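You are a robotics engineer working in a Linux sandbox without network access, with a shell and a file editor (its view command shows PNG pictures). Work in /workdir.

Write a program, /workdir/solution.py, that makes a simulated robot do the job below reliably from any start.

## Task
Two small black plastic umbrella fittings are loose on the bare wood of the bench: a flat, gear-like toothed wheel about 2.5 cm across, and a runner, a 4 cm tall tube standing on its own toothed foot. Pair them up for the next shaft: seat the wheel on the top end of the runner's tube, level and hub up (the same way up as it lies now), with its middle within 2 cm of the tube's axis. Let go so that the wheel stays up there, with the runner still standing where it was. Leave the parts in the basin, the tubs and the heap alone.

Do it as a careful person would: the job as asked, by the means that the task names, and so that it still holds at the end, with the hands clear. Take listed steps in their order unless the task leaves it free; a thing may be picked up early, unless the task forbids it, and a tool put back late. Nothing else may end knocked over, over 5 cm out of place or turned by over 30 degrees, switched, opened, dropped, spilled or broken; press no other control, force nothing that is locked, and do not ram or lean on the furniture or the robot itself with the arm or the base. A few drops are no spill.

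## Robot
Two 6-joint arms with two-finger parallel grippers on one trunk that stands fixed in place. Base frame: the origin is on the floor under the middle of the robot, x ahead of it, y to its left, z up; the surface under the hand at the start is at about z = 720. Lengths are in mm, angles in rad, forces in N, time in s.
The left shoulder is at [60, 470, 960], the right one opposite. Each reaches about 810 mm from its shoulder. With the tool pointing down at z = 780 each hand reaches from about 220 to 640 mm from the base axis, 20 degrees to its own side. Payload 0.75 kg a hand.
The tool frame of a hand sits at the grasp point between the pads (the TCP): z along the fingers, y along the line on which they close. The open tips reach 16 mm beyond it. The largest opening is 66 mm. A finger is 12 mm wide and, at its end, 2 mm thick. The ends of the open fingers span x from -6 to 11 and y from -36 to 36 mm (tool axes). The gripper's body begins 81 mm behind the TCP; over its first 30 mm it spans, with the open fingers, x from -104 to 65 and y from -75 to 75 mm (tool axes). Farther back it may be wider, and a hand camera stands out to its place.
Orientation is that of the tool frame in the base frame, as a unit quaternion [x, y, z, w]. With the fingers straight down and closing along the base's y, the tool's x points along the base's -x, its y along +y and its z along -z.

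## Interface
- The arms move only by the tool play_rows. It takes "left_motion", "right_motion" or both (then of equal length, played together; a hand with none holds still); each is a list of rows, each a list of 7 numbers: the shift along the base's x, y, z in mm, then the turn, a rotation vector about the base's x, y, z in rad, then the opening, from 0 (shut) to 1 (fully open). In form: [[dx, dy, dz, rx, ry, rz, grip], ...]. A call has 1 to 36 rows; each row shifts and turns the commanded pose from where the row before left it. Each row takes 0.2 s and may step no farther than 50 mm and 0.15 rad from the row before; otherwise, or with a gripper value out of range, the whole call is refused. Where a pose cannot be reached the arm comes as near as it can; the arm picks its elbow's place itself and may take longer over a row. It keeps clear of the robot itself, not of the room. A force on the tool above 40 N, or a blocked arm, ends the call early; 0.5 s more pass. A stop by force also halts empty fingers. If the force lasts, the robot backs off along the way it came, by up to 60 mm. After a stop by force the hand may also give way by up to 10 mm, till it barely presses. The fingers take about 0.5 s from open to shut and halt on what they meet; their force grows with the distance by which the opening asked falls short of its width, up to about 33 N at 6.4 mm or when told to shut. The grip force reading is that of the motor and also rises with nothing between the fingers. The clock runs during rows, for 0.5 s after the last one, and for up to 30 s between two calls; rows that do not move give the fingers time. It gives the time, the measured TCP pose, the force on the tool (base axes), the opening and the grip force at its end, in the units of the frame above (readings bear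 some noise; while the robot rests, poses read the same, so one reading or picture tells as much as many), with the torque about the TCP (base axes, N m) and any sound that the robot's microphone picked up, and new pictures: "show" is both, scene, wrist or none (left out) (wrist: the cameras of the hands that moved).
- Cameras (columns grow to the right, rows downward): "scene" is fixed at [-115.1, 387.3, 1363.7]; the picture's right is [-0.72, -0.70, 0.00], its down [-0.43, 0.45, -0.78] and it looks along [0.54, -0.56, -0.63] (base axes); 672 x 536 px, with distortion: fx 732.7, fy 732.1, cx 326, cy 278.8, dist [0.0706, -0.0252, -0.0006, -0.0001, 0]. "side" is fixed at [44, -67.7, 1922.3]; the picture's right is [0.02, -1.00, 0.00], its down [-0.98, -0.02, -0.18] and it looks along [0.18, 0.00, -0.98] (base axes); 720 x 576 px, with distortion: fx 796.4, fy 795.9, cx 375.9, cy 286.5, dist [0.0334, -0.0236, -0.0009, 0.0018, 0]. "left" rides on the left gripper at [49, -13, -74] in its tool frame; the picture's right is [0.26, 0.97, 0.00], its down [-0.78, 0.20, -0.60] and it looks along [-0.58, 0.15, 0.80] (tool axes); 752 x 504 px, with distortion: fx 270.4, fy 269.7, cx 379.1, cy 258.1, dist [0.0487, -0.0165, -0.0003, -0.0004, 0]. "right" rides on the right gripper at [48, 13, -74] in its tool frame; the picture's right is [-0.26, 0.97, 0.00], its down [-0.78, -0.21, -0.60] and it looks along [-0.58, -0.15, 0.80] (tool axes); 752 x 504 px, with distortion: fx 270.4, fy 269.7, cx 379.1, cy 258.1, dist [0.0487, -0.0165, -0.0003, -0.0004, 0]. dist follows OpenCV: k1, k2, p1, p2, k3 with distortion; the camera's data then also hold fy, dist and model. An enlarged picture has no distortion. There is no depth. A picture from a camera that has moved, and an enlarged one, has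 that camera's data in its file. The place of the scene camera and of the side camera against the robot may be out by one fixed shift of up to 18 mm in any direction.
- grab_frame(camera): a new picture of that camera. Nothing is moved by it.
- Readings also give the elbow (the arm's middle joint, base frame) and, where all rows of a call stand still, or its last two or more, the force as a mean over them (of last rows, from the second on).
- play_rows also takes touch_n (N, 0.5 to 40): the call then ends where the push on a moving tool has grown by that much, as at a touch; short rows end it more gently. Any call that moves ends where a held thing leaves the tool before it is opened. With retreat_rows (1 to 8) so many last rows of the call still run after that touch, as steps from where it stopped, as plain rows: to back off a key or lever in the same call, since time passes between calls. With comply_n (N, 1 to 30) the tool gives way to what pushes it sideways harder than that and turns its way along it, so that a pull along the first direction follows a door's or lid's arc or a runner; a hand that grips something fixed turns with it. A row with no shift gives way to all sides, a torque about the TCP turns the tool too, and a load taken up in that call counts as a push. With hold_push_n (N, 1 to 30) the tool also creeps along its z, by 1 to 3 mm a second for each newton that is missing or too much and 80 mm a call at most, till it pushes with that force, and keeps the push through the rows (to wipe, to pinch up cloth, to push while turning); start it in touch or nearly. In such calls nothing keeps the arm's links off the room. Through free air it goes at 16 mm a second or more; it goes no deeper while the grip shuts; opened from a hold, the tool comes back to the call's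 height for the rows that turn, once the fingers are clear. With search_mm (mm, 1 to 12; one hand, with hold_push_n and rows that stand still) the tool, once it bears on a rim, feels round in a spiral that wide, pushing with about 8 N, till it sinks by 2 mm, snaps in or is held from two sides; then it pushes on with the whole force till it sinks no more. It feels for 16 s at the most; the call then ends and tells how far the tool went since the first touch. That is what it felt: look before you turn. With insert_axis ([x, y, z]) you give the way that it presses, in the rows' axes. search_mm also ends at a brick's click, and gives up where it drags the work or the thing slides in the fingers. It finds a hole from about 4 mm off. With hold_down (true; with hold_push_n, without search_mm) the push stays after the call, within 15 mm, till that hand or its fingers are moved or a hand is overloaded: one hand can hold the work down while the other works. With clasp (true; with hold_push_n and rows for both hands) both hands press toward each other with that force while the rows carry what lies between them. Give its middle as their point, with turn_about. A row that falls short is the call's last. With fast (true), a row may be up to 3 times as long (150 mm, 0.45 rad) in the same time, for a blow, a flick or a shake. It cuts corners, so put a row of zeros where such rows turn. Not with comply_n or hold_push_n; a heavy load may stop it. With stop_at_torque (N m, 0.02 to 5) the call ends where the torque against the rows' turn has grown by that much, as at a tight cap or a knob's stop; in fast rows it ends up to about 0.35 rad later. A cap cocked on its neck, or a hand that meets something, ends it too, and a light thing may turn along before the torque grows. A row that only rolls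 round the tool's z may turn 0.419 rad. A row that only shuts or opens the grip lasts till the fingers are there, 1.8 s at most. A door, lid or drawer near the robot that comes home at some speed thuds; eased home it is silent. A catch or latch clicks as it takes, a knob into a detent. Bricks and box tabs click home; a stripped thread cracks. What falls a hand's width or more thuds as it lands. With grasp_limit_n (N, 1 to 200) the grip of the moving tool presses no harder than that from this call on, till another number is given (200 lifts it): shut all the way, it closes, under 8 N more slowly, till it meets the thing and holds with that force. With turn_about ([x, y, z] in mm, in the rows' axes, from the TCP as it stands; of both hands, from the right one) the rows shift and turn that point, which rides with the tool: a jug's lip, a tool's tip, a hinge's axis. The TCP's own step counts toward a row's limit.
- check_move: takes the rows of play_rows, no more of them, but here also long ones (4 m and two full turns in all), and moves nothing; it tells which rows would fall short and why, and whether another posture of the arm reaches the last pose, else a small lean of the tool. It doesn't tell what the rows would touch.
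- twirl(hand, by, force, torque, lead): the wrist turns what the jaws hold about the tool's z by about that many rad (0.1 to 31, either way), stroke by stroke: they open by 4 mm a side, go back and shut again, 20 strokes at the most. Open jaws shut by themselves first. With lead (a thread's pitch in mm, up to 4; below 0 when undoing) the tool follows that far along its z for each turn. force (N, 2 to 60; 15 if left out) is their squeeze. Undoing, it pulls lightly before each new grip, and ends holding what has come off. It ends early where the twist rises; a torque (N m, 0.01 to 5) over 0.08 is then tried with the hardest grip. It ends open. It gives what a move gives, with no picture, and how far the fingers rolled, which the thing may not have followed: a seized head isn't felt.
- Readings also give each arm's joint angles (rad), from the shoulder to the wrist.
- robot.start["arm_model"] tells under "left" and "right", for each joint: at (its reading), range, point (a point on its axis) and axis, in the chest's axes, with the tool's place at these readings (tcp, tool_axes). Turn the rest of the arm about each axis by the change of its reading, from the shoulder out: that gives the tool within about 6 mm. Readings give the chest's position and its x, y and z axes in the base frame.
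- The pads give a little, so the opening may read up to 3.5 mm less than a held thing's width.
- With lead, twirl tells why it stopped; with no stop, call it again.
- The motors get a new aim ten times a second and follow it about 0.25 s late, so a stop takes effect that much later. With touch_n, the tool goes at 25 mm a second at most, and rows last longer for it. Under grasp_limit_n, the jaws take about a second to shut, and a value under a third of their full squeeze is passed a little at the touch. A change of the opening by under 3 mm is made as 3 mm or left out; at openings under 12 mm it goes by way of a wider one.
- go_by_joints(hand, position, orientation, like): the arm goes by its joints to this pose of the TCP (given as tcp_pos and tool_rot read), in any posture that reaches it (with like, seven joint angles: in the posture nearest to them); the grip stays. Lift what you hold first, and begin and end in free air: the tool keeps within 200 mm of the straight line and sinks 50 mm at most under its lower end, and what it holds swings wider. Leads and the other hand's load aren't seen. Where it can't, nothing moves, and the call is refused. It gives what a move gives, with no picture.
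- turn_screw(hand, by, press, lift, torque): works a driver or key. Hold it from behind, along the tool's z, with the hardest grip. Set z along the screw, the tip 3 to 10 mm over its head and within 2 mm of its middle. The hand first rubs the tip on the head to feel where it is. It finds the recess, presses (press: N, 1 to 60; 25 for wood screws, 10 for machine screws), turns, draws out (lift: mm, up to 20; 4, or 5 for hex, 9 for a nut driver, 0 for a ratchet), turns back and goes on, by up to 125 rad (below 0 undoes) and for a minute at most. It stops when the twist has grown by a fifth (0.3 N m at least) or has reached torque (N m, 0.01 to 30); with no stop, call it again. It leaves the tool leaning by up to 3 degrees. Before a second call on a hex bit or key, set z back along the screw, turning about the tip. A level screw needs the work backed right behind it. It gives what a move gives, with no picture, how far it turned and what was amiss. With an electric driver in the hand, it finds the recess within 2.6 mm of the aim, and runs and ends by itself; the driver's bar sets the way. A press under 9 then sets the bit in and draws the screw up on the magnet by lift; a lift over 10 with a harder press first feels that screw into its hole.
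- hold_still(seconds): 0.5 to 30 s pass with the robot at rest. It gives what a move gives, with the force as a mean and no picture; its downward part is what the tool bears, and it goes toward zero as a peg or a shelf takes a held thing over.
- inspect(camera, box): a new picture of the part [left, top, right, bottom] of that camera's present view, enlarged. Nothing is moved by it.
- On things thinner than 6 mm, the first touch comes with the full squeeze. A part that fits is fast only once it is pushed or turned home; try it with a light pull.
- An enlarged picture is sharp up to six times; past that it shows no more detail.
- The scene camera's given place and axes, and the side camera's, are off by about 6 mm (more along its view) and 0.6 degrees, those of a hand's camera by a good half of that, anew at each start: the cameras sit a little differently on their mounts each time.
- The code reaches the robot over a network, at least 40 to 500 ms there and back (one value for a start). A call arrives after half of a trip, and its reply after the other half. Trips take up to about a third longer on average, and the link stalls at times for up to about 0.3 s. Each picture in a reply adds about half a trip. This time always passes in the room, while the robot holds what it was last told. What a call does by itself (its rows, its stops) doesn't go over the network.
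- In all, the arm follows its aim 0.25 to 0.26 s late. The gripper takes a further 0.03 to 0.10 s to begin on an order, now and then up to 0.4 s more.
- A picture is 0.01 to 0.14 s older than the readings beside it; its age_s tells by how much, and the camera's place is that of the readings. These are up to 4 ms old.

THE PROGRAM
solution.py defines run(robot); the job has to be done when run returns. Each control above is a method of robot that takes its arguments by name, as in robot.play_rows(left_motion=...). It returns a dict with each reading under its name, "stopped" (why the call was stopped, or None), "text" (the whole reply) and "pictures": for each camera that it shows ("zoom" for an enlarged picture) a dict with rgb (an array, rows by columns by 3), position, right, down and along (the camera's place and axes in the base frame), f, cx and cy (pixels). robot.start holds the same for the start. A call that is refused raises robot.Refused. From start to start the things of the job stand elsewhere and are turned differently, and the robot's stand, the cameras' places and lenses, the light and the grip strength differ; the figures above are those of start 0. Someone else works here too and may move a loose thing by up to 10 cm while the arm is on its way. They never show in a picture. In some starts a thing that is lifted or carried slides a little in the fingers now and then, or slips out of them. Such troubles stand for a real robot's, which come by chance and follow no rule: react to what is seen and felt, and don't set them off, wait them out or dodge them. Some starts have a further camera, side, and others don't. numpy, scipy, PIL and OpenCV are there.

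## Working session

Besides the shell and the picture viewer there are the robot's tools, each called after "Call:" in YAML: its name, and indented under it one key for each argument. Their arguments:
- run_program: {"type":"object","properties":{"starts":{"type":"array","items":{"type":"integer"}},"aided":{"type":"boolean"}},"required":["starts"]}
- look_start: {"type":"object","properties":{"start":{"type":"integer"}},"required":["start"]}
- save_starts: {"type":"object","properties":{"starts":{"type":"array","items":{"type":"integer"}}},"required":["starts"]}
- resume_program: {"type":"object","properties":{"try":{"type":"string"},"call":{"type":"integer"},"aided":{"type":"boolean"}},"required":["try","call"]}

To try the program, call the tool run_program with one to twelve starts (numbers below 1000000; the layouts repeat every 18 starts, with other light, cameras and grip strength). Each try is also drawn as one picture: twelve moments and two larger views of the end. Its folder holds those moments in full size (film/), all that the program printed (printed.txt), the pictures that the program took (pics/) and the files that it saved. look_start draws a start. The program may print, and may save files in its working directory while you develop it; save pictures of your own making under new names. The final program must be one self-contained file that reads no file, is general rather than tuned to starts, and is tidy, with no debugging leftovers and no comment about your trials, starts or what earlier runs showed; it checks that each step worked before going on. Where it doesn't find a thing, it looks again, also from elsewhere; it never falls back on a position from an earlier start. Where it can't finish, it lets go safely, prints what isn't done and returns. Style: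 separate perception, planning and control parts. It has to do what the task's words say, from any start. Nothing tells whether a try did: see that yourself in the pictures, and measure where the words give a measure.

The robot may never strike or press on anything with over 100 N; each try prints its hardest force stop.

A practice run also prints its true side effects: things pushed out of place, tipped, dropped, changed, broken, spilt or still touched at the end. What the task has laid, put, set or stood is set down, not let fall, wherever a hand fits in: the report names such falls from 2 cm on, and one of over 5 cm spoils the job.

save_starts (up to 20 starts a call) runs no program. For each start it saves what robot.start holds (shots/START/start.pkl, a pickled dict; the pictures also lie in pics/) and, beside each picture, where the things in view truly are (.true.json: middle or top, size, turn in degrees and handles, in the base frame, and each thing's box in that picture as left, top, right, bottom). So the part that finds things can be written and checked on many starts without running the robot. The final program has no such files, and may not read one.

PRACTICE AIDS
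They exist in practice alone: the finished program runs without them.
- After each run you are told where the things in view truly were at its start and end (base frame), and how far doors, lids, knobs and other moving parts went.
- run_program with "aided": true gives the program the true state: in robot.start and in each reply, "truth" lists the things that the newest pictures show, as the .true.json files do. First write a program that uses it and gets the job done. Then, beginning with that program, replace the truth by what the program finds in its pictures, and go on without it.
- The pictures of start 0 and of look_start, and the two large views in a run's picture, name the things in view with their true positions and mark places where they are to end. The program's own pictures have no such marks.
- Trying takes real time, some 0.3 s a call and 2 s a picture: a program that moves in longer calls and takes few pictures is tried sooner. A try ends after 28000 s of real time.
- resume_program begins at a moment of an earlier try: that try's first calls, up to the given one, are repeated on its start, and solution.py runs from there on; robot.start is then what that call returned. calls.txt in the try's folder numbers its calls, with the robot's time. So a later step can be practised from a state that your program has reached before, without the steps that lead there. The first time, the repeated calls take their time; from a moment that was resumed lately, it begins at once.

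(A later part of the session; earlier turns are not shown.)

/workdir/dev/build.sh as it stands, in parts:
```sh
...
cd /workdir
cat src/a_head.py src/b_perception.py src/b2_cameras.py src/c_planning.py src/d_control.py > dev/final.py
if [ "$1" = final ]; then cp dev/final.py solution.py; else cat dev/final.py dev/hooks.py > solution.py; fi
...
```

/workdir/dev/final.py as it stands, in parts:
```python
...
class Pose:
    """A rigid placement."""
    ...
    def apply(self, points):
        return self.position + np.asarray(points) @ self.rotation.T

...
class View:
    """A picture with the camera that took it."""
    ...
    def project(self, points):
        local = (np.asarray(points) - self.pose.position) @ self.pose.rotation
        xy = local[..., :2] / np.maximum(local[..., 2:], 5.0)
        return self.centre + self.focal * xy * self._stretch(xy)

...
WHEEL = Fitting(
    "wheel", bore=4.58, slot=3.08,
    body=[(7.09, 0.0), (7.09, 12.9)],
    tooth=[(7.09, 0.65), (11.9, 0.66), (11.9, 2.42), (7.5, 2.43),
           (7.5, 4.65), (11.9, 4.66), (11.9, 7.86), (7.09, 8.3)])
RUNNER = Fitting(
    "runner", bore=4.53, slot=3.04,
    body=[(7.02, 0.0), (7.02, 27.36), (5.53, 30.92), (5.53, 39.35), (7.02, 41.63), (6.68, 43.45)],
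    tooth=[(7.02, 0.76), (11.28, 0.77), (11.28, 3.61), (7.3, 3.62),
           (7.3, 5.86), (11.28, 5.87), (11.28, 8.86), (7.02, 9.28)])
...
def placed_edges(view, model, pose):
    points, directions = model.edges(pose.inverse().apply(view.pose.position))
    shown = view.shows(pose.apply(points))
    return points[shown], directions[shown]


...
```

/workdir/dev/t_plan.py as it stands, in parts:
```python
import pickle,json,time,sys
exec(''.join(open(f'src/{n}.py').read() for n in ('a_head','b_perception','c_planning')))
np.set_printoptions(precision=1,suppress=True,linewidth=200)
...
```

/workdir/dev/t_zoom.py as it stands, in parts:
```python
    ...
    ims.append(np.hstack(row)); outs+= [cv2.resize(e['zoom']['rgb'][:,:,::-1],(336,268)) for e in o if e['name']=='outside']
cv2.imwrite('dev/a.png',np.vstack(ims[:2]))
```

Call:
run_program:
  starts: [0,9,10,2]
  aided: true

```text
start 0: the program ran to its end; ended at 83 s after 84 calls; force stops 0; side effects: none; picture: runs/010_start0/film.png
truly, at the start (base frame, mm): fallen notch middle [248.0, 31.0, 726.0], turned 15.0 degrees; upright runner in the heap middle [370.0, -78.0, 742.0], turned 119.0 degrees; umbrella rib middle [475.0, 83.0, 721.0], turned -90.0 degrees; umbrella rib middle [493.0, 79.0, 721.0], turned -90.0 degrees; umbrella rib middle [509.0, 75.0, 721.0], turned -90.0 degrees; umbrella rib middle [527.0, 83.0, 721.0], turned -90.0 degrees; umbrella rib middle [543.0, 79.0, 721.0], turned -90.0 degrees; umbrella rib middle [561.0, 75.0, 721.0], turned -90.0 degrees; umbrella rib middle [577.0, 83.0, 721.0], turned -90.0 degrees; umbrella rib middle [595.0, 79.0, 721.0], turned -90.0 degrees; stretcher middle [478.0, -61.0, 721.0], turned to 0.0 degrees (shut 0.0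, open 165.0); stretcher middle [496.0, -65.0, 721.0], turned to 0.0 degrees (shut 0.0, open 165.0); stretcher middle [512.0, -69.0, 721.0], turned to 0.0 degrees (shut 0.0, open 165.0); stretcher middle [530.0, -61.0, 721.0], turned to 0.0 degrees (shut 0.0, open 165.0); shaft with a handle middle [638.0, 50.0, 728.0], turned -177.0 degrees; spare end of the tie wire of the set middle [256.0, 402.0, 721.0], turned -175.0 degrees
truly, at the end (base frame, mm): fallen notch middle [370.0, -77.0, 770.0], turned 65.0 degrees; upright runner in the heap middle [370.0, -78.0, 742.0], turned 119.0 degrees; handle of the blue end nippers middle [504.0, -493.0, 725.0], turned to 15.0 degrees (shut 0.0, open 15.0); blue end nippers middle [522.0, -500.0, 725.0], turned -118.0 degrees; umbrella handle middle [637.0, 340.0, 732.0], turned -177.0 degrees; green tub middle [670.0, -440.0, 753.0], turned -90.0 degrees; yellow tub middle [670.0, -570.0, 753.0], turned -90.0 degrees; white tub middle [700.0, -310.0, 753.0], turned -90.0 degrees; umbrella rib middle [475.0, 83.0, 721.0], turned -90.0 degrees; umbrella rib middle [493.0, 79.0, 721.0], turned -90.0 degrees; umbrella rib middle [527.0, 83.0, 721.0], turned -90.0 degrees; umbrella rib middle [509.0, 75.0, 721.0], turned -90.0 degrees; stretcher middle [478.0, -61.0, 721.0], turned to 0.0 degrees (shut 0.0, open 165.0); stretcher middle [496.0, -65.0, 721.0], turned to 0.0 degrees (shut 0.0, open 165.0); stretcher middle [512.0, -69.0, 721.0], turned to 0.0 degrees (shut 0.0, open 165.0); umbrella rib middle [543.0, 79.0, 721.0], turned -90.0 degrees
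truly, parts that move: stretcher turns from 0 (shut) to 165 (open) degrees: 0 at the start, 0 to 0 on the way, 0 at the end; stretcher turns from 0 (shut) to 165 (open) degrees: 0 at the start, 0 to 0 on the way, 0 at the end; stretcher turns from 0 (shut) to 165 (open) degrees: 0 at the start, 0 to 0 on the way, 0 at the end; stretcher turns from 0 (shut) to 165 (open) degrees: 0 at the start, 0 to 0 on the way, 0 at the end; spare end of the tie wire of the set turns from -130 (shut) to 130 (open) degrees: -0 at the start, -0 to -0 on the way, -0 at the end; spare end of the tie wire of the set turns from -130 (shut) to 130 (open) degrees: -0 at the start, -0 to -0 on the way, -0 at the end; handle of the blue end nippers turns from 0 (shut) to 15 (open) degrees: 15 at the start, 15 to 15 on the way, 15 at the end; stretcher turns from 0 (shut) to 165 (open) degrees: 0 at the start, 0 to 0 on the way, 0 at the end
plan left tilt 36 cost 8.0 swivel -106 [246.1  31.9 720. ] [367.5 -75.9 720. ] clutter 321
Trying again: the wheel isn't where it was.
plan left tilt 36 cost 2.6 swivel -61 [242.6 -36.7 708.1] [374.1 -79.8 720. ] clutter 0
 seated? [-1.2 -0.3  0.3] 0.5916711585163505
The wheel is seated on the runner.
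calls 84 time 82.8

start 9: the program ran to its end; ended at 260 s after 224 calls; force stops 0; side effects: none; picture: runs/010_start9/film.png
truly, at the start (base frame, mm): fallen notch middle [526.0, 190.0, 726.0], turned -74.0 degrees; upright runner in the heap middle [553.0, -185.0, 742.0], turned 164.0 degrees; umbrella rib middle [575.0, 83.0, 721.0], turned -90.0 degrees; umbrella rib middle [593.0, 79.0, 721.0], turned -90.0 degrees; spare end of the long tie wire middle [575.0, -229.0, 720.0], turned to 0.0 degrees (shut -130.0, open 130.0); spare end of the tie wire of the set middle [356.0, 402.0, 721.0], turned -175.0 degrees; umbrella rib middle [609.0, 75.0, 721.0], turned -90.0 degrees; spare end of the long tie wire middle [575.0, -264.0, 720.0], turned 91.0 degrees; spare end of the tie wire of the set middle [339.0, 400.0, 721.0], turned to -0.0 degrees (shut -130.0, open 130.0); spare end of the long tie wire middle [595.0, -229.0, 720.0], turned to 0.0 degrees (shut -130.0, open 130.0); spare end of the tie wire of the set middle [323.0, 399.0, 721.0], turned to -0.0 degrees (shut -130.0, open 130.0); umbrella rib middle [627.0, 83.0, 721.0], turned -90.0 degrees; spare end of the long tie wire middle [595.0, -246.0, 720.0], turned to -0.0 degrees (shut -130.0, open 130.0); stretcher middle [578.0, -61.0, 721.0], turned to 0.0 degrees (shut 0.0, open 165.0); spare end of the long tie wire middle [615.0, -229.0, 720.0], turned to 0.0 degrees (shut -130.0, open 130.0); umbrella rib middle [643.0, 79.0, 721.0], turned -90.0 degrees
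truly, at the end (base frame, mm): fallen notch middle [385.0, -12.0, 726.0], turned -69.0 degrees; upright runner in the heap middle [553.0, -185.0, 742.0], turned 164.0 degrees; stretcher middle [578.0, -61.0, 721.0], turned to 0.0 degrees (shut 0.0, open 165.0); umbrella rib middle [575.0, 83.0, 721.0], turned -90.0 degrees; stretcher middle [596.0, -65.0, 721.0], turned to 0.0 degrees (shut 0.0, open 165.0); umbrella rib middle [593.0, 79.0, 721.0], turned -90.0 degrees; stretcher middle [612.0, -69.0, 721.0], turned to 0.0 degrees (shut 0.0, open 165.0); umbrella rib middle [609.0, 75.0, 721.0], turned -90.0 degrees; stretcher middle [630.0, -61.0, 721.0], turned to 0.0 degrees (shut 0.0, open 165.0); umbrella rib middle [627.0, 83.0, 721.0], turned -90.0 degrees; stretcher middle [646.0, -65.0, 721.0], turned to 0.0 degrees (shut 0.0, open 165.0); umbrella rib middle [643.0, 79.0, 721.0], turned -90.0 degrees; stretcher middle [664.0, -69.0, 721.0], turned to 0.0 degrees (shut 0.0, open 165.0); umbrella rib middle [661.0, 75.0, 721.0], turned -90.0 degrees; spare end of the long tie wire middle [575.0, -229.0, 720.0], turned to 0.0 degrees (shut -130.0, open 130.0); stretcher middle [680.0, -61.0, 721.0], turned to 0.0 degrees (shut 0.0, open 165.0)
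truly, parts that move: spare end of the long tie wire turns from -130 (shut) to 130 (open) degrees: 0 at the start, 0 to 0 on the way, 0 at the end; spare end of the tie wire of the set turns from -130 (shut) to 130 (open) degrees: -0 at the start, -0 to -0 on the way, -0 at the end; spare end of the long tie wire turns from -130 (shut) to 130 (open) degrees: 0 at the start, 0 to 0 on the way, 0 at the end; spare end of the tie wire of the set turns from -130 (shut) to 130 (open) degrees: -0 at the start, -0 to -0 on the way, -0 at the end; spare end of the long tie wire turns from -130 (shut) to 130 (open) degrees: -0 at the start, -0 to -0 on the way, -0 at the end; stretcher turns from 0 (shut) to 165 (open) degrees: 0 at the start, 0 to 0 on the way, 0 at the end; spare end of the long tie wire turns from -130 (shut) to 130 (open) degrees: 0 at the start, 0 to 0 on the way, 0 at the end; stretcher turns from 0 (shut) to 165 (open) degrees: 0 at the start, 0 to 0 on the way, 0 at the end
plan right tilt 18 cost 0.1 swivel 15 [388.6 -13.8 717.2] [ 550.9 -179.8  720. ] clutter 0
Trying again: the wheel isn't where it was.
plan right tilt 18 cost 0.1 swivel 15 [388.7 -14.  717.3] [ 550.9 -179.8  720. ] clutter 0
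Trying again: the wheel isn't where it was.
plan right tilt 18 cost 0.1 swivel 15 [388.4 -13.9 716.7] [ 550.9 -179.8  720. ] clutter 0
Trying again: the wheel isn't where it was.
plan right tilt 18 cost 0.1 swivel 15 [388.7 -13.9 717. ] [ 550.9 -179.8  720. ] clutter 0
Trying again: the wheel isn't where it was.
plan right tilt 18 cost 0.1 swivel 15 [388.4 -14.5 716.4] [ 550.9 -179.8  720. ] clutter 0
Trying again: the wheel isn't where it was.
plan right tilt 18 cost 0.1 swivel 15 [388.4 -13.8 716.8] [ 550.9 -179.8  720. ] clutter 0
Trying again: the wheel isn't where it was.
Not done: the wheel isn't seated on the runner, as no attempt worked.
calls 224 time 259.7

start 10: the program ran to its end; ended at 56 s after 40 calls; force stops 0; side effects: none; picture: runs/010_start10/film.png
truly, at the start (base frame, mm): fallen notch middle [338.0, 159.0, 726.0], turned -178.0 degrees; upright runner in the heap middle [336.0, -41.0, 742.0], turned -137.0 degrees; spare end of the tie wire of the set middle [402.0, 410.0, 721.0], turned 5.0 degrees; stretcher middle [528.0, -61.0, 721.0], turned to 0.0 degrees (shut 0.0, open 165.0); stretcher middle [546.0, -65.0, 721.0], turned to 0.0 degrees (shut 0.0, open 165.0); stretcher middle [562.0, -69.0, 721.0], turned to 0.0 degrees (shut 0.0, open 165.0); umbrella rib middle [525.0, 83.0, 721.0], turned -90.0 degrees; stretcher middle [580.0, -61.0, 721.0], turned to 0.0 degrees (shut 0.0, open 165.0); umbrella handle middle [687.0, 340.0, 732.0], turned -177.0 degrees; umbrella rib middle [543.0, 79.0, 721.0], turned -90.0 degrees; stretcher middle [596.0, -65.0, 721.0], turned to 0.0 degrees (shut 0.0, open 165.0); umbrella rib middle [559.0, 75.0, 721.0], turned -90.0 degrees; stretcher middle [614.0,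 -69.0, 721.0], turned to 0.0 degrees (shut 0.0, open 165.0); umbrella rib middle [577.0, 83.0, 721.0], turned -90.0 degrees; stretcher middle [630.0, -61.0, 721.0], turned to 0.0 degrees (shut 0.0, open 165.0); umbrella rib middle [593.0, 79.0, 721.0], turned -90.0 degrees
truly, at the end (base frame, mm): fallen notch middle [336.0, -42.0, 770.0], turned -130.0 degrees; upright runner in the heap middle [336.0, -41.0, 742.0], turned -137.0 degrees; spare end of the tie wire of the set middle [402.0, 410.0, 721.0], turned 5.0 degrees; handle of the blue end nippers middle [554.0, -493.0, 725.0], turned to 15.0 degrees (shut 0.0, open 15.0); blue end nippers middle [572.0, -500.0, 725.0], turned -118.0 degrees; threaded umbrella rib middle [337.0, 672.0, 722.0], turned 95.0 degrees; threaded umbrella rib middle [332.0, 671.0, 722.0], turned 95.0 degrees; threaded umbrella rib middle [327.0, 671.0, 722.0], turned 95.0 degrees; threaded umbrella rib middle [323.0, 671.0, 722.0], turned 95.0 degrees; threaded umbrella rib middle [318.0, 670.0, 722.0], turned 95.0 degrees; threaded umbrella rib middle [313.0, 670.0, 722.0], turned 95.0 degrees; threaded umbrella rib middle [308.0, 669.0, 722.0], turned 95.0 degrees; threaded umbrella rib middle [303.0, 669.0, 722.0], turned 95.0 degrees; umbrella handle middle [687.0, 340.0, 732.0], turned -177.0 degrees; green tub middle [720.0, -440.0, 753.0], turned -90.0 degrees; yellow tub middle [720.0, -570.0, 753.0], turned -90.0 degrees
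truly, parts that move: stretcher turns from 0 (shut) to 165 (open) degrees: 0 at the start, 0 to 0 on the way, 0 at the end; stretcher turns from 0 (shut) to 165 (open) degrees: 0 at the start, 0 to 0 on the way, 0 at the end; stretcher turns from 0 (shut) to 165 (open) degrees: 0 at the start, 0 to 0 on the way, 0 at the end; stretcher turns from 0 (shut) to 165 (open) degrees: 0 at the start, 0 to 0 on the way, 0 at the end; stretcher turns from 0 (shut) to 165 (open) degrees: 0 at the start, 0 to 0 on the way, 0 at the end; stretcher turns from 0 (shut) to 165 (open) degrees: 0 at the start, 0 to 0 on the way, 0 at the end; stretcher turns from 0 (shut) to 165 (open) degrees: 0 at the start, 0 to 0 on the way, 0 at the end; handle of the blue end nippers turns from 0 (shut) to 15 (open) degrees: 15 at the start, 15 to 15 on the way, 15 at the end
plan left tilt 18 cost 0.7 swivel -60 [353.6 155.9 720. ] [351.8 -47.4 720. ] clutter 0
 seated? [ 0.3 -0.2 -0.1] 0.06876223952745215
The wheel is seated on the runner.
calls 40 time 56.2

start 2: the program ran to its end; ended at 139 s after 85 calls; force stops 0; side effects: none; picture: runs/010_start2/film.png
truly, at the start (base frame, mm): fallen notch middle [454.0, 1.0, 726.0], turned 168.0 degrees; upright runner in the heap middle [488.0, -56.0, 742.0], turned 125.0 degrees; spare end of the long tie wire middle [525.0, -246.0, 720.0], turned to -0.0 degrees (shut -130.0, open 130.0); spare end of the long tie wire middle [525.0, -229.0, 720.0], turned to 0.0 degrees (shut -130.0, open 130.0); stretcher middle [528.0, -61.0, 721.0], turned to 0.0 degrees (shut 0.0, open 165.0); stretcher middle [546.0, -65.0, 721.0], turned to 0.0 degrees (shut 0.0, open 165.0); stretcher middle [562.0, -69.0, 721.0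], turned to 0.0 degrees (shut 0.0, open 165.0); stretcher middle [580.0, -61.0, 721.0], turned to 0.0 degrees (shut 0.0, open 165.0); stretcher middle [596.0, -65.0, 721.0], turned to 0.0 degrees (shut 0.0, open 165.0); stretcher middle [614.0, -69.0, 721.0], turned to 0.0 degrees (shut 0.0, open 165.0); stretcher middle [630.0, -61.0, 721.0], turned to 0.0 degrees (shut 0.0, open 165.0); handle of the blue end nippers middle [554.0, -493.0, 725.0], turned to 15.0 degrees (shut 0.0, open 15.0); stretcher middle [648.0, -65.0, 721.0], turned to 0.0 degrees (shut 0.0, open 165.0); white tub middle [750.0, -310.0, 753.0], turned -90.0 degrees; blue end nippers middle [572.0, -500.0, 725.0], turned -118.0 degrees; umbrella rib middle [525.0, 84.0, 721.0], turned -90.0 degrees
truly, at the end (base frame, mm): fallen notch middle [488.0, -55.0, 770.0], turned 110.0 degrees; upright runner in the heap middle [488.0, -56.0, 742.0], turned 125.0 degrees; handle of the blue end nippers middle [554.0, -493.0, 725.0], turned to 15.0 degrees (shut 0.0, open 15.0); blue end nippers middle [572.0, -500.0, 725.0], turned -118.0 degrees; threaded umbrella rib middle [337.0, 672.0, 722.0], turned 95.0 degrees; threaded umbrella rib middle [332.0, 672.0, 722.0], turned 95.0 degrees; threaded umbrella rib middle [327.0, 671.0, 722.0], turned 95.0 degrees; threaded umbrella rib middle [322.0, 671.0, 722.0], turned 95.0 degrees; threaded umbrella rib middle [317.0, 670.0, 722.0], turned 95.0 degrees; threaded umbrella rib middle [313.0, 670.0, 722.0], turned 95.0 degrees; threaded umbrella rib middle [308.0, 669.0, 722.0], turned 95.0 degrees; threaded umbrella rib middle [303.0, 669.0, 722.0], turned 95.0 degrees; umbrella handle middle [687.0, 341.0, 732.0], turned -177.0 degrees; green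 tub middle [720.0, -440.0, 753.0], turned -90.0 degrees; yellow tub middle [720.0, -570.0, 753.0], turned -90.0 degrees; umbrella rib middle [525.0, 84.0, 721.0], turned -90.0 degrees
truly, parts that move: spare end of the long tie wire turns from -130 (shut) to 130 (open) degrees: -0 at the start, -0 to -0 on the way, -0 at the end; spare end of the long tie wire turns from -130 (shut) to 130 (open) degrees: 0 at the start, 0 to 0 on the way, 0 at the end; stretcher turns from 0 (shut) to 165 (open) degrees: 0 at the start, 0 to 0 on the way, 0 at the end; stretcher turns from 0 (shut) to 165 (open) degrees: 0 at the start, 0 to 0 on the way, 0 at the end; stretcher turns from 0 (shut) to 165 (open) degrees: 0 at the start, 0 to 0 on the way, 0 at the end; stretcher turns from 0 (shut) to 165 (open) degrees: 0 at the start, 0 to 0 on the way, 0 at the end; stretcher turns from 0 (shut) to 165 (open) degrees: 0 at the start, 0 to 0 on the way, 0 at the end; stretcher turns from 0 (shut) to 165 (open) degrees: 0 at the start, 0 to 0 on the way, 0 at the end
plan right tilt 24 cost 1.9 swivel -30 [448.5  -2.6 720. ] [482.6 -59.9 720. ] clutter 0
Trying again: the wheel isn't where it was.
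plan left tilt 36 cost 1.3 swivel 45 [492.3  46.8 715.6] [490.7 -71.  717.4] clutter 0
 seated? [0.5 0.6 0.2] 0.1463421681422629
The wheel is seated on the runner.
calls 85 time 138.8
```

```bash
cd /workdir; cat > dev/lg.sh <<'E'
#!/bin/sh
# usage: lg.sh run [from] [to]
grep -v "^  grip " runs/$1/log.txt | sed 's/ | j .*//' | cut -c1-170 | sed -n "${2:-1},${3:-200}p"
E
chmod +x dev/lg.sh; dev/lg.sh 010_start9 1 85
```

```text
   TRUTH fallen notch ([526.0, 190.0, 726.0], 0)
   TRUTH upright runner ([553.0, -185.0, 742.0], 0)
 sweep left to [380. 420. 940.] n 12 miss [ 0.1 -1.6 16.4] [-0.3  0.8 -0.1]
 sweep right to [ 380. -420.  940.] n 12 miss [ 0.4  1.9 14.6] [0.5 1.1 0. ]
  [0] find_ wheel q 0.34 at [ 545.5 -193.1  680.1] d [ -3.8  -9.  -39.9] lean 0.1 px/mm 5.6 0.2s
  [1] find_ runner q 0.54 at [ 548.8 -185.1  716.7] d [-0.6 -1.  -3.3] lean 0.4 px/mm 5.8 0.2s
  [2] find_ wheel q 0.52 at [525.5 207.7 719.4] d [-0.3  2.  -0.6] lean 0.2 px/mm 4.1 0.2s
  [3] find_ runner q 0.25 at [521.5 170.9 746.5] d [ -4.4 -34.8  26.5] lean 0.1 px/mm 4.3 0.2s
plan left tilt 18 cost 0.2 swivel -30 [525.4 206.9 720. ] [ 549.1 -184.4  720. ] clutter 0
 sweep left to [517.8 220.  808.9] n 14 miss [-2.9  3.3 18.8] [-0.7  1.2  0.1]
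 calib True [ 1.7  5.7 -4.8] [-0.2  0.1 -0.1]
 grip call 10 t 15.5 [(35.9, 0.0), (65.9, 0.0)]
  [4] find_ wheel q 0.17 at [524.7 194.5 740.8] d [ -0.7 -12.4  20.8] lean 1.0 px/mm 9.7 0.2s
  [5] find_ wheel q 0.51 at [529.8 181.8 724.2] d [  4.4 -25.1   4.2] lean 3.7 px/mm 3.4 0.2s
 move [ 10.  -29.  -48.1] [-2.9 -1.2  0.2] -> miss [-1.7  1.3 -1.7] [-0.6  1.3 -0.5]
  [6] find_ wheel q 0.51 at [532.2 191.7 724.6] d [2.8 3.1 2.9] lean 0.7 px/mm 10.4 0.2s
 move [  6.2  -2.2 -19.1] [ 0.7 -1.9  0.6] -> miss [-0.7  0.2 -0.9] [-0.3  0.1  0.1]
  [7] find_ wheel q 0.50 at [531.6 192.6 724.5] d [ 0.   1.1 -0.1] lean 0.2 px/mm 10.4 0.2s
 move [  0.7   0.8 -10.4] [ 0.5 -0.1 -0. ] -> miss [-0.1  0.6  0.1] [ 0.   0.  -0.1]
  [8] find_ wheel q 0.50 at [530.6 193.1 724.4] d [-1.   0.6 -0.1] lean 0.3 px/mm 10.5 0.2s
 move [-0.8 -0.1 -4.7] [0.2 0.1 0. ] -> miss [ 1.2 -0.8  1.7] [-0.3 -0.4  0.2]
  [9] find_ wheel q 0.50 at [531.8 192.7 724.6] d [ 1.1 -0.4  0.2] lean 0.2 px/mm 10.4 0.2s
 move [-0.2  0.5 -1.5] [ 0.1  0.3 -0.1] -> miss [-1.1  0.1  0.7] [ 0.   0.3 -0.3]
  [10] find_ wheel q 0.50 at [531.9 192.6 724.5] d [ 0.2 -0.1 -0.1] lean 0.1 px/mm 10.5 0.2s
 grip call 23 t 29.7 [(23.0, 19.8), (65.9, 0.1)]
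   TRUTH fallen notch ([526.0, 190.0, 727.0], 1)
  [11] track wheel q 0.51 at [531.9 192.6 724.5] d [-0.7 -0.4  0.1] lean 0.7 px/mm 10.5 0.1s
   TRUTH fallen notch ([525.0, 193.0, 785.0], 1)
 move [ 0.   0.  62.2] [-0. -0. -0.] -> miss [-1.8  2.1 -2.9] [ 0.3  0.9 -0.2]
   TRUTH fallen notch ([378.0, 6.0, 810.0], 2)
 sweep left to [376.4   4.6 809.5] n 12 miss [ 0.7  3.1 19.3] [-0.6  0.6 -0.3]
   TRUTH fallen notch ([384.0, -8.0, 751.0], 4)
 move [  6.5 -13.  -59.3] [ 0.6 -0.6  0.3] -> miss [ 1.1 -0.4 -0.2] [-0.7 -0.7  0.1]
   TRUTH fallen notch ([383.0, -9.0, 734.0], 3)
 move [ -0.2  -0.8 -17.8] [ 0.7  0.7 -0.1] -> miss [-1.1 -0.4  0.6] [-0.7 -0.4 -0.1]
   TRUTH fallen notch ([383.0, -9.0, 729.0], 3)
   TRUTH fallen notch ([383.0, -10.0, 727.0], 3)
   TRUTH fallen notch ([384.0, -11.0, 727.0], 3)
   TRUTH fallen notch ([384.0, -12.0, 727.0], 4)
 grip call 35 t 47.5 [(35.9, 0.0), (65.9, 0.0)]
   TRUTH fallen notch ([385.0, -12.0, 726.0], 0)
 move [ 0.   0.  60.6] [ 0. -0. -0.] -> miss [ 0.   1.7 -2.3] [0.1 0.2 0.1]
  [12] find_ wheel q 0.23 at [ 554.8 -202.8  711.7] d [  9.5 -10.8  -8.3] lean 4.1 px/mm 4.5 0.2s
  [13] find_ runner q 0.44 at [ 547.1 -193.8  716.7] d [ 1.8 -1.9 -3.3] lean 3.3 px/mm 4.7 0.2s
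  [14] find_ wheel q 0.55 at [387.5 -11.3 723.2] d [-1.4  1.7  3.2] lean 0.4 px/mm 6.4 0.2s
  [15] find_ runner q 0.16 at [386.   -9.3 724.9] d [-2.9  3.7  4.9] lean 4.7 px/mm 6.6 0.2s
plan right tilt 18 cost 0.1 swivel 15 [387.5 -10.8 723.2] [ 551.4 -195.6  729.6] clutter 0
 sweep left to [380. 420. 940.] n 20 miss [-0.6 -1.  12.8] [-0.5  0.8 -0.3]
 sweep right to [382.2 -25.  812. ] n 19 miss [-0.2 -4.2 16.5] [0.2 1.  0.1]
 calib True [ 2.1 -0.2 -7.1] [ 0.2 -0.   0.1]
 grip call 44 t 65.4 [(36.3, 0.0), (35.9, 0.2)]
  [16] find_ wheel q 0.52 at [382.9 -10.8 718.3] d [-4.6 -0.1 -4.9] lean 2.8 px/mm 9.3 0.2s
 move [  4.    9.1 -50.2] [ 0.9  1.3 -0.1] -> miss [-2.  -4.4 -5.9] [-0.1  1.5  0.5]
  [17] find_ wheel q 0.51 at [389.5 -13.4 720.3] d [ 1.7 -0.4  2.2] lean 0.4 px/mm 10.4 0.2s
 move [  5.2   8.4 -15.1] [ 0.5 -1.7 -0.5] -> miss [-0.1  0.   0.4] [0.3 0.  0.1]
  [18] find_ wheel q 0.50 at [389.4 -14.2 720.1] d [ 0.  -0.4 -0.2] lean 0.2 px/mm 10.4 0.2s
 move [  0.1  -0.5 -13. ] [-0.1 -0.1 -0.1] -> miss [1.2 1.7 2.6] [ 0.5 -0.4 -0. ]
  [19] find_ wheel q 0.49 at [389.6 -14.2 720.4] d [0.3 0.1 0.3] lean 0.2 px/mm 10.4 0.2s
 move [-0.9 -1.7 -3.5] [-0.3  0.3  0. ] -> miss [-2.8 -1.6 -1.6] [-0.2  0.3  0.1]
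  [20] find_ wheel q 0.12 at [382.7 -24.5 731.2] d [ -6.9 -10.2  10.8] lean 0.6 px/mm 12.3 0.2s
  [21] find_ wheel q 0.32 at [387.4 -20.3 726.1] d [-2.2 -6.   5.7] lean 4.2 px/mm 4.1 0.2s
Trying again: the wheel isn't where it was.
 move [ 0.   0.  64.2] [-0. -0.  0.] -> miss [-1.5 -0.9 -3.8] [-0.6  0.6  0.4]
  [22] find_ wheel q 0.36 at [ 555.5 -164.5  697.3] d [  5.2  15.4 -22.7] lean 0.1 px/mm 5.4 0.2s
  [23] find_ runner q 0.54 at [ 550.5 -181.5  722.6] d [ 0.2 -1.6  2.6] lean 0.3 px/mm 5.7 0.2s
  [24] find_ wheel q 0.53 at [387.3 -14.5 717.2] d [ 0.2  1.7 -2.8] lean 0.7 px/mm 6.2 0.2s
  [25] find_ runner q 0.17 at [387.1 -15.6 715.6] d [-0.1  0.6 -4.4] lean 2.5 px/mm 6.2 0.2s
plan right tilt 18 cost 0.1 swivel 15 [388.2 -14.  717.3] [ 550.9 -179.8  720. ] clutter 0
 sweep right to [382.9 -28.2 806.1] n 3 miss [-4.3 -4.7 -2.1] [-1.2  2.3  0.5]
 grip call 62 t 85.0 [(36.3, 0.0), (35.9, 0.1)]
  [26] find_ wheel q 0.52 at [389.9 -12.2 719.5] d [1.7 1.8 2.2] lean 0.3 px/mm 9.6 0.2s
 move [ 10.1  18.  -36.3] [ 1.4 -2.5 -0.5] -> miss [ 1.4 -1.3 -0.2] [-0.3 -0.2 -0.1]
  [27] find_ wheel q 0.51 at [389.5 -14.  719.8] d [-0.  -1.5  0.4] lean 0.3 px/mm 10.4 0.2s
 move [ -1.1   1.1 -20.3] [ 0.4 -0.1  0.1] -> miss [-0.5 -0.1 -0.5] [ 0.1 -0.1 -0.4]
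  [28] find_ wheel q 0.49 at [390.  -14.2 720.6] d [ 0.6 -0.1  0.8] lean 0.2 px/mm 10.5 0.2s
 move [ 1.  -0.  -7.5] [-0.  -0.1  0.4] -> miss [-1.1  0.   0.9] [-0.1  0.1  0.2]
  [29] find_ wheel q 0.13 at [378.8 -29.  736.2] d [-11.  -14.8  15.7] lean 0.2 px/mm 13.5 0.2s
  [30] find_ wheel q 0.23 at [379.  -28.5 735.3] d [-10.8 -14.3  14.7] lean 2.0 px/mm 4.8 0.2s
Trying again: the wheel isn't where it was.
 move [ 0.   0.  65.9] [ 0.  0. -0.] -> miss [ 0.4  1.3 -1.5] [-0.1  0.1  0.1]
  [31] find_ wheel q 0.54 at [387.9 -14.1 718. ] d [ 1.4  4.  -2. ] lean 0.8 px/mm 4.7 0.2s
  [32] find_ runner q 0.20 at [388.6 -13.5 710.1] d [ 2.   4.6 -9.9] lean 0.8 px/mm 4.6 0.2s
  [33] find_ wheel q 0.36 at [ 555.4 -164.8  697.8] d [  5.1  15.1 -22.2] lean 0.1 px/mm 5.4 0.2s
  [34] find_ runner q 0.53 at [ 550.5 -181.4  722.5] d [ 0.2 -1.5  2.5] lean 0.3 px/mm 5.7 0.2s
  [35] find_ wheel q 0.54 at [387.3 -14.7 716.6] d [ 0.3  2.  -3.4] lean 1.1 px/mm 6.1 0.2s
```

```bash
cd /workdir; cat > dev/show.py <<'E'
import pickle,sys
exec(''.join(open(f'src/{n}.py').read() for n in ('a_head','b_perception')))
np.set_printoptions(precision=1,suppress=True,linewidth=200)
def load(run):
    L=pickle.load(open(f'runs/{run}/fits.pkl','rb')); rgb=None
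    for e in L:
        if e['rgb'] is not None: rgb=cv2.imdecode(e['rgb'],1)
        v=View(rgb,Pose(*e['pose']),e['focal'],e['centre'],e['radial']); v.hidden=cv2.imdecode(e['hidden'],0); e['view']=v
        e['m']={'wheel':WHEEL,'runner':RUNNER}.get(e['model'])
    return L
def draw(v,m,pose,guess=None,label=''):
    im=(255*(v.rgb[:,:,::-1]/255.)**0.7).astype(np.uint8).copy()
    cs,_=cv2.findContours(v.hidden,cv2.RETR_LIST,cv2.CHAIN_APPROX_NONE); cv2.drawContours(im,cs,-1,(255,128,0),1)
    for p in v.project(pose.apply(placed_edges(v,m,pose)[0])): cv2.circle(im,tuple(np.round(p*16).astype(int).tolist()),14,(0,255,0),-1,cv2.LINE_AA,4)
    if guess is not None: cv2.drawMarker(im,tuple(v.project(guess.position).astype(int).tolist()),(0,0,255))
    cv2.putText(im,label,(5,25),0,0.8,(0,255,255),2)
    return cv2.resize(im,(640,int(640*im.shape[0]/im.shape[1])),interpolation=cv2.INTER_AREA)
def sheet(ims,name='dev/a.png',n=3):
    h=max(i.shape[0] for i in ims); ims=[np.pad(i,((0,h-i.shape[0]),(0,0),(0,0))) for i in ims]
    while len(ims)>n and len(ims)%n: ims.append(ims[0]*0)
    cv2.imwrite(name,np.vstack([np.hstack(ims[k:k+n]) for k in range(0,len(ims),n)]))
if __name__=='__main__':
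    ims=[]
    for a in sys.argv[1:]:
        if 'start' in a: L=load(a); continue
        e=L[int(a)]; ims.append(draw(e['view'],e['m'],Pose(*e['fit']),Pose(*e['guess']),f"{a} {e['model']} {e['q']:.2f}"))
    sheet(ims)
E
dev/lg.sh 010_start2 1 200 | grep -v TRUTH | cut -c1-120 | head -70
```

```text
 sweep left to [380. 420. 940.] n 16 miss [ 0.9 -0.3 17.1] [-0.3  0.9  0.1]
 sweep right to [ 380. -420.  940.] n 10 miss [ 1.3  1.6 16.3] [ 0.2  0.6 -0.1]
  [0] find_ wheel q 0.38 at [459.9 -73.7 687.2] d [-24.3 -14.7 -32.8] lean 0.1 px/mm 5.2 0.2s
  [1] find_ runner q 0.53 at [477.1 -63.2 711.7] d [-7.  -4.2 -8.3] lean 0.5 px/mm 5.5 0.2s
  [2] find_ wheel q 0.55 at [440.7  -5.7 709.3] d [ -8.7  -3.4 -10.7] lean 0.1 px/mm 6.5 0.2s
  [3] find_ runner q 0.26 at [460.8   2.3 735.5] d [11.4  4.6 15.5] lean 0.1 px/mm 6.8 0.2s
plan right tilt 24 cost 1.9 swivel -30 [448.5  -2.6 720. ] [482.6 -59.9 720. ] clutter 0
 sweep right to [428.8  -9.9 809. ] n 20 miss [ 1.1 -4.5 18.4] [ 0.1 -0.   0.2]
 calib True [-0.7 -1.6  1.5] [ 0.1 -0.1  0.1]
 grip call 9 t 19.4 [(66.0, 0.1), (37.6, 0.2)]
  [4] find_ wheel q 0.53 at [450.9  -5.4 712.2] d [ 2.4 -2.7 -7.8] lean 6.0 px/mm 9.5 0.2s
 move [ 21.7  -1.6 -51.9] [ 3.3  5.  -0.1] -> miss [-2.7 -4.4 -5.8] [-0.5  0.2  0.2]
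  [5] find_ wheel q 0.00 at [460.8 -12.1 714.1] d [0. 0. 0.] lean 0.0 px/mm 10.3 0.1s
  [6] find_ wheel q 0.23 at [482.6 -66.9 725.7] d [ 21.8 -54.8  11.6] lean 3.6 px/mm 3.7 0.2s
Trying again: the wheel isn't where it was.
 move [ 0.   0.  36.1] [-0.  0.  0.] -> miss [-1.2 -0.2 -4.1] [ 0.   0.6 -0.2]
  [7] find_ wheel q 0.35 at [494.6 -71.6 712.2] d [ 8.1 -3.1 -7.8] lean 1.0 px/mm 4.5 0.2s
  [8] find_ runner q 0.49 at [489.9 -70.1 716.5] d [ 3.3 -1.6 -3.5] lean 0.8 px/mm 4.6 0.2s
  [9] find_ wheel q 0.53 at [492.6  46.2 715.3] d [ 3.8  3.1 -4.7] lean 0.5 px/mm 6.4 0.2s
  [10] find_ runner q 0.42 at [487.4  42.3 720.4] d [-1.4 -0.7  0.4] lean 1.8 px/mm 6.7 0.2s
plan left tilt 36 cost 1.3 swivel 45 [492.3  46.8 715.6] [490.7 -71.  717.4] clutter 0
 sweep right to [ 380. -420.  940.] n 20 miss [-1.4  0.6 13.6] [ 0.5  0.9 -0.1]
 sweep left to [460.4  46.7 804.4] n 19 miss [-1.3  5.  17.8] [ 0.2  0.3 -0.7]
 calib True [-7.8  0.7  6.9] [-0.  -0.  -0.4]
 grip call 22 t 44.9 [(36.1, 0.1), (37.6, 0.1)]
  [11] find_ wheel q 0.55 at [488.8  61.2 720.6] d [-3.5 14.3  5. ] lean 3.0 px/mm 9.9 0.2s
 move [ 12.9   6.3 -46.6] [ 2.8 -1.3  0.5] -> miss [-1.3  3.7 -6. ] [ 0.3  0.1 -0.8]
  [12] find_ wheel q 0.50 at [485.8  55.4 721.2] d [-0.3 -1.2  1.7] lean 0.5 px/mm 10.5 0.2s
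 move [  8.5  -5.3 -12.6] [ 0.1 -0.4  0.8] -> miss [-1.2 -0.5  1. ] [-0.2  0.1 -0.2]
  [13] find_ wheel q 0.48 at [485.   55.4 721.3] d [-0.5  0.3  0.1] lean 0.2 px/mm 10.6 0.2s
 move [  0.7   1.  -13.2] [-0.  -0.1  0.2] -> miss [-0.9  1.5  0.2] [0.3 0.2 0. ]
  [14] find_ wheel q 0.44 at [485.4  55.4 721.5] d [ 0.4 -0.1  0.3] lean 0.1 px/mm 10.9 0.2s
 move [ 1.2 -1.5 -1.1] [-0.4 -0.2 -0. ] -> miss [0.3 0.5 1. ] [-0.2 -0.1  0.5]
  [15] find_ wheel q 0.44 at [485.5  55.8 721.8] d [0.1 0.3 0.2] lean 0.1 px/mm 10.9 0.2s
 move [-0.1 -0.2 -5.2] [ 0.3  0.1 -0.5] -> miss [-0.1 -1.7  2.8] [-0.2 -0.1 -0.5]
  [16] find_ wheel q 0.44 at [485.5  55.3 721.8] d [-0.1 -0.5 -0. ] lean 0.1 px/mm 11.0 0.2s
 move [ 0.   1.2 -2.8] [0.1 0.1 0.5] -> miss [0.4 0.  0.3] [-0.2 -0.3  0. ]
  [17] find_ wheel q 0.43 at [485.3  55.3 721.7] d [-0.1  0.  -0. ] lean 0.0 px/mm 11.1 0.2s
 grip call 36 t 64.4 [(23.1, 19.8), (37.6, 0.1)]
  [18] track wheel q 0.44 at [485.5  55.4 721.7] d [ 0.3  0.3 -0. ] lean 0.2 px/mm 11.1 0.6s
 move [ 0.   0.  63.8] [0. 0. 0.] -> miss [-1.2  1.4 -3.2] [ 0.6  0.4 -0. ]
 sweep left to [487.2 -67.1 805.1] n 12 miss [-4.1  3.6 13.6] [ 0.1  0.9 -0.8]
  [19] track wheel q 0.45 at [486.2 -67.3 799.4] d [-0.1  0.1 -0.1] lean 0.8 px/mm 11.1 0.1s
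  [20] find_ runner q 0.56 at [485.9 -57.6 712. ] d [-4.8 13.4 -5.5] lean 1.3 px/mm 7.0 0.2s
 move [  1.2   8.2 -24.2] [0.7 0.1 0. ] -> miss [-3.3  0.3 -7.6] [ 0.4  2.  -1. ]
  [21] track wheel q 0.44 at [483.7 -58.8 767.5] d [ 0. -0. -0.] lean 1.9 px/mm 11.1 0.6s
  [22] find_ runner q 0.48 at [487.3 -60.  713.6] d [-0.4 -0.8  1.7] lean 0.2 px/mm 6.5 0.2s
 move [ 3.2 -1.1 -1.9] [-0.3 -1.7 -0.1] -> miss [-3.9  0.5 -5.3] [ 0.4  1.2 -0.9]
  [23] track wheel q 0.44 at [483.2 -59.4 760.3] d [0. 0. 0.] lean 1.2 px/mm 11.1 0.6s
  [24] find_ runner q 0.48 at [487.1 -59.5 712.9] d [-0.4  0.6 -0.8] lean 0.3 px/mm 6.6 0.2s
 move [0.  0.  4.7] [0. 0. 0.] -> miss [-3.4 -0.5 -4.3] [ 0.1  0.8 -0.5]
  [25] track wheel q 0.44 at [479.5 -59.9 760.7] d [-0.1  0.1  0. ] lean 1.6 px/mm 11.1 0.7s
  [26] find_ runner q 0.47 at [487.2 -59.7 711.3] d [-0.3 -0.1 -1.7] lean 0.1 px/mm 6.5 0.2s
 move [0.  0.  9.8] [-0. -0. -0.] -> miss [-2.  -0.6 -0.8] [-0.2  0.7 -0.4]
  [27] track wheel q 0.45 at [477.3 -60.6 769.7] d [ 0.  -0.1 -0. ] lean 2.4 px/mm 11.1 0.7s
  [28] find_ runner q 0.51 at [487.3 -60.  711.2] d [ 0.1 -0.2 -0.1] lean 0.3 px/mm 6.5 0.2s
 move [8.8 0.9 2.8] [-0.3 -2.6 -0.2] -> miss [ 1.3 -1.2  2.6] [-0.6  0.2 -0.2]
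  [29] track wheel q 0.45 at [488.1 -61.2 775.2] d [ 0. -0. -0.] lean 0.5 px/mm 11.1 0.1s
  [30] find_ runner q 0.54 at [486.4 -60.2 711.6] d [-0.4 -0.3  0.5] lean 0.1 px/mm 6.4 0.2s
 move [ -1.7   0.7 -11.1] [ 0.6 -0.1 -0. ] -> miss [-1.3 -1.9  0.3] [-0.4  0.2 -0.1]
  [31] track wheel q 0.44 at [485.1 -62.4 764.4] d [ 0. -0. -0.] lean 0.5 px/mm 11.1 0.8s
  [32] find_ runner q 0.49 at [487.3 -60.  713. ] d [0.9 0.3 1.4] lean 0.1 px/mm 6.5 0.2s
 move [ 2.2  2.3 -1.1] [ 0.4 -0.1 -0. ] -> miss [ 0.7 -2.2  3.4] [-0.2 -0.4 -0.7]
  [33] track wheel q 0.46 at [488.2 -62.2 766.7] d [-0.  0.  0.] lean 0.5 px/mm 11.1 0.1s
  [34] find_ runner q 0.51 at [486.5 -60.  712.3] d [-0.9 -0.1 -0.7] lean 0.0 px/mm 6.4 0.2s
 move [-1.5  2.1 -5.2] [0.2 0.5 0. ] -> miss [-2.   0.2 -2.2] [-0.3  0.4 -0. ]
  [35] track wheel q 0.44 at [484.4 -59.9 759.3] d [0. 0. 0.] lean 0.4 px/mm 11.1 0.7s
  [36] find_ runner q 0.48 at [487.  -60.7 713.3] d [ 0.4 -0.7  1. ] lean 0.2 px/mm 6.5 0.2s
 move [0.  0.  3.3] [ 0. -0. -0.] -> miss [-1.2  1.2 -4.2] [ 0.4  0.4 -0.1]
  [37] track wheel q 0.43 at [483.1 -58.6 758.4] d [-0. -0. -0.] lean 0.7 px/mm 11.1 0.7s
```

```bash
cd /workdir; python3 dev/show.py 010_start9 19 20 29 010_start2 10 17 23; grep -n "move\|TRUTH\|grip call" runs/010_start2/log.txt | tail -52 | cut -c1-230 | grep move
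```

```text
36: move [ 1.2 -1.5 -1.1] [-0.4 -0.2 -0. ] -> miss [0.3 0.5 1. ] [-0.2 -0.1  0.5] | j [-1  5 -5 -7 -7  9] jm [ 0.2  1.8 -0.4  0.5 -3.3 -9.2] b [  2  -2 -28  13  18  -9] p [ 3 25 11  2  3  2]
38: move [-0.1 -0.2 -5.2] [ 0.3  0.1 -0.5] -> miss [-0.1 -1.7  2.8] [-0.2 -0.1 -0.5] | j [ 0 12 -4 -4 -6 -4] jm [-0.8  6.8 -3.9  1.4  6.1  4.9] b [  2   1 -30  14  21  -6] p [ 3 26 12  2  2  2]
40: move [ 0.   1.2 -2.8] [0.1 0.1 0.5] -> miss [0.4 0.  0.3] [-0.2 -0.3  0. ] | j [ 0  7 -4 -1  4  8] jm [ -0.3   0.9  -3.    9.4   2.6 -10.9] b [  2   2 -32  15  23 -12] p [ 3 26 12  2  2  1]
46: move [ 0.   0.  63.8] [0. 0. 0.] -> miss [-1.2  1.4 -3.2] [ 0.6  0.4 -0. ] | j [   0 -146   49   83   60 -112] jm [-0.6 -5.2  0.5 -4.1 -5.9  7. ] b [  2  -1 -31  13  20  -8] p [ 3 26 12  1  2  1]
54: move [  1.2   8.2 -24.2] [0.7 0.1 0. ] -> miss [-3.3  0.3 -7.6] [ 0.4  2.  -1. ] | j [ -9  18  44  -4 -51  -5] jm [  6.  -18.4  20.6 -55.  -29.1  51.8] b [  5  -9 -22  -1   6   6] p [ 2 24 12  6  6  1]
60: move [ 3.2 -1.1 -1.9] [-0.3 -1.7 -0.1] -> miss [-3.9  0.5 -5.3] [ 0.4  1.2 -0.9] | j [  2   4   8 -29 -35  13] jm [  1.9  -7.5   3.7 -35.  -15.2  36.8] b [  6 -13 -20 -15   0  19] p [ 2 23 12  8  8  6]
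65: move [0.  0.  4.7] [0. 0. 0.] -> miss [-3.4 -0.5 -4.3] [ 0.1  0.8 -0.5] | j [ 0 -9  1  0  8  0] jm [ -1.   -6.3   1.4 -20.   -6.   17.5] b [  6 -15 -20 -15  -3  19] p [ 2 24 12  8  7  6]
72: move [0.  0.  9.8] [-0. -0. -0.] -> miss [-2.  -0.6 -0.8] [-0.2  0.7 -0.4] | j [  0 -18   2  -1  16   1] jm [  1.4  -1.3   1.5 -23.6  -6.2  19.8] b [  6 -16 -19 -18  -6  22] p [ 2 24 12  8  6  6]
79: move [8.8 0.9 2.8] [-0.3 -2.6 -0.2] -> miss [ 1.3 -1.2  2.6] [-0.6  0.2 -0.2] | j [ -4  -3   7 -37 -38   6] jm [  3.7  -0.4   8.  -19.9  -2.7  17.2] b [  8 -16 -16 -27  -7  30] p [ 1 24 12  8  7  8]
84: move [ -1.7   0.7 -11.1] [ 0.6 -0.1 -0. ] -> miss [-1.3 -1.9  0.3] [-0.4  0.2 -0.1] | j [  4  16   5 -15 -14  11] jm [-1.8 -0.5  0.4 -9.6  4.   4.1] b [  7 -16 -16 -31  -5  32] p [ 1 24 12  8  6  8]
90: move [ 2.2  2.3 -1.1] [ 0.4 -0.1 -0. ] -> miss [ 0.7 -2.2  3.4] [-0.2 -0.4 -0.7] | j [-4  2 -2 -6  4 -2] jm [-0.2  0.8  7.4 -6.6 -0.3 17.1] b [  7 -16 -12 -34  -5  38] p [ 1 24 11  8  6  6]
96: move [-1.5  2.1 -5.2] [0.2 0.5 0. ] -> miss [-2.   0.2 -2.2] [-0.3  0.4 -0. ] | j [-2  2 11  8 -5 -5] jm [ -0.1   1.6 -11.3 -13.4   9.2   7.4] b [  7 -15 -17 -39  -1  42] p [ 1 24  9  6  5  5]
103: move [0.  0.  3.3] [ 0. -0. -0.] -> miss [-1.2  1.2 -4.2] [ 0.4  0.4 -0.1] | j [ 0 -6  1  0  5  0] jm [ 0.5 -6.1  1.1 -4.  -5.5  4. ] b [  7 -18 -17 -40  -4  42] p [ 1 25  9  6  4  5]
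110: move [ 3.  -1.1  2.3] [ 0.  -0.5 -0. ] -> miss [ 0.9 -0.9  4.8] [-0.2 -0.1  0.2] | j [ -1   5 -17  -8   7   2] jm [-0.   5.4  4.6  1.6 -6.  -4.6] b [  7 -16 -15 -39  -6  40] p [ 1 26  9  6  3  4]
115: move [-0.7  1.  -7. ] [ 0.2 -0.3 -0. ] -> miss [0.2 0.6 0.6] [-0.1 -0.1 -0. ] | j [  2   7  10  -9 -17   5] jm [ 1.2  3.8 -6.6 -2.4  5.3  3.7] b [  7 -14 -18 -40  -4  42] p [ 1 26  8  6  2  5]
122: move [ 0.7 -1.8  2.7] [-0.2  0.2  0. ] -> miss [-0.5 -0.4 -0.3] [-0.   0.2  0.1] | j [  0   2 -14   7  10  -3] jm [-0.7 -1.1  1.4 -0.9 -1.3 -3.3] b [  7 -14 -17 -40  -5  40] p [ 1 26  7  6  2  5]
127: move [-0.4  1.3 -6. ] [0.4 0.  0. ] -> miss [0.7 0.2 2.1] [-0.1 -0.3 -0.1] | j [ 0  9  2 -6 -5  3] jm [ 0.7  5.3 -5.3  1.4  4.8  3.4] b [  7 -12 -20 -40  -3  42] p [ 1 27  7  6  1  6]
134: move [ 0.  0. 25.] [-0. -0. -0.] -> miss [-1.   0.8 -4. ] [ 0.4  0.1 -0.2] | j [  0 -48   8  -2  40   2] jm [-0.9 -4.5 -3.   2.6  2.   1.2] b [  7 -14 -21 -39  -2  42] p [ 1 28  6  5  2  6]
138: move [0.  0.  8.7] [0. 0. 0.] -> miss [ 0.5 -0.1  0.9] [ 0.1 -0.   0.2] | j [  0 -15   0  -1  16   1] jm [-0.3 -0.7  5.1  4.8 -5.3 -6.2] b [  7 -14 -21 -38  -4  41] p [ 1 28  6  5  1  6]
```

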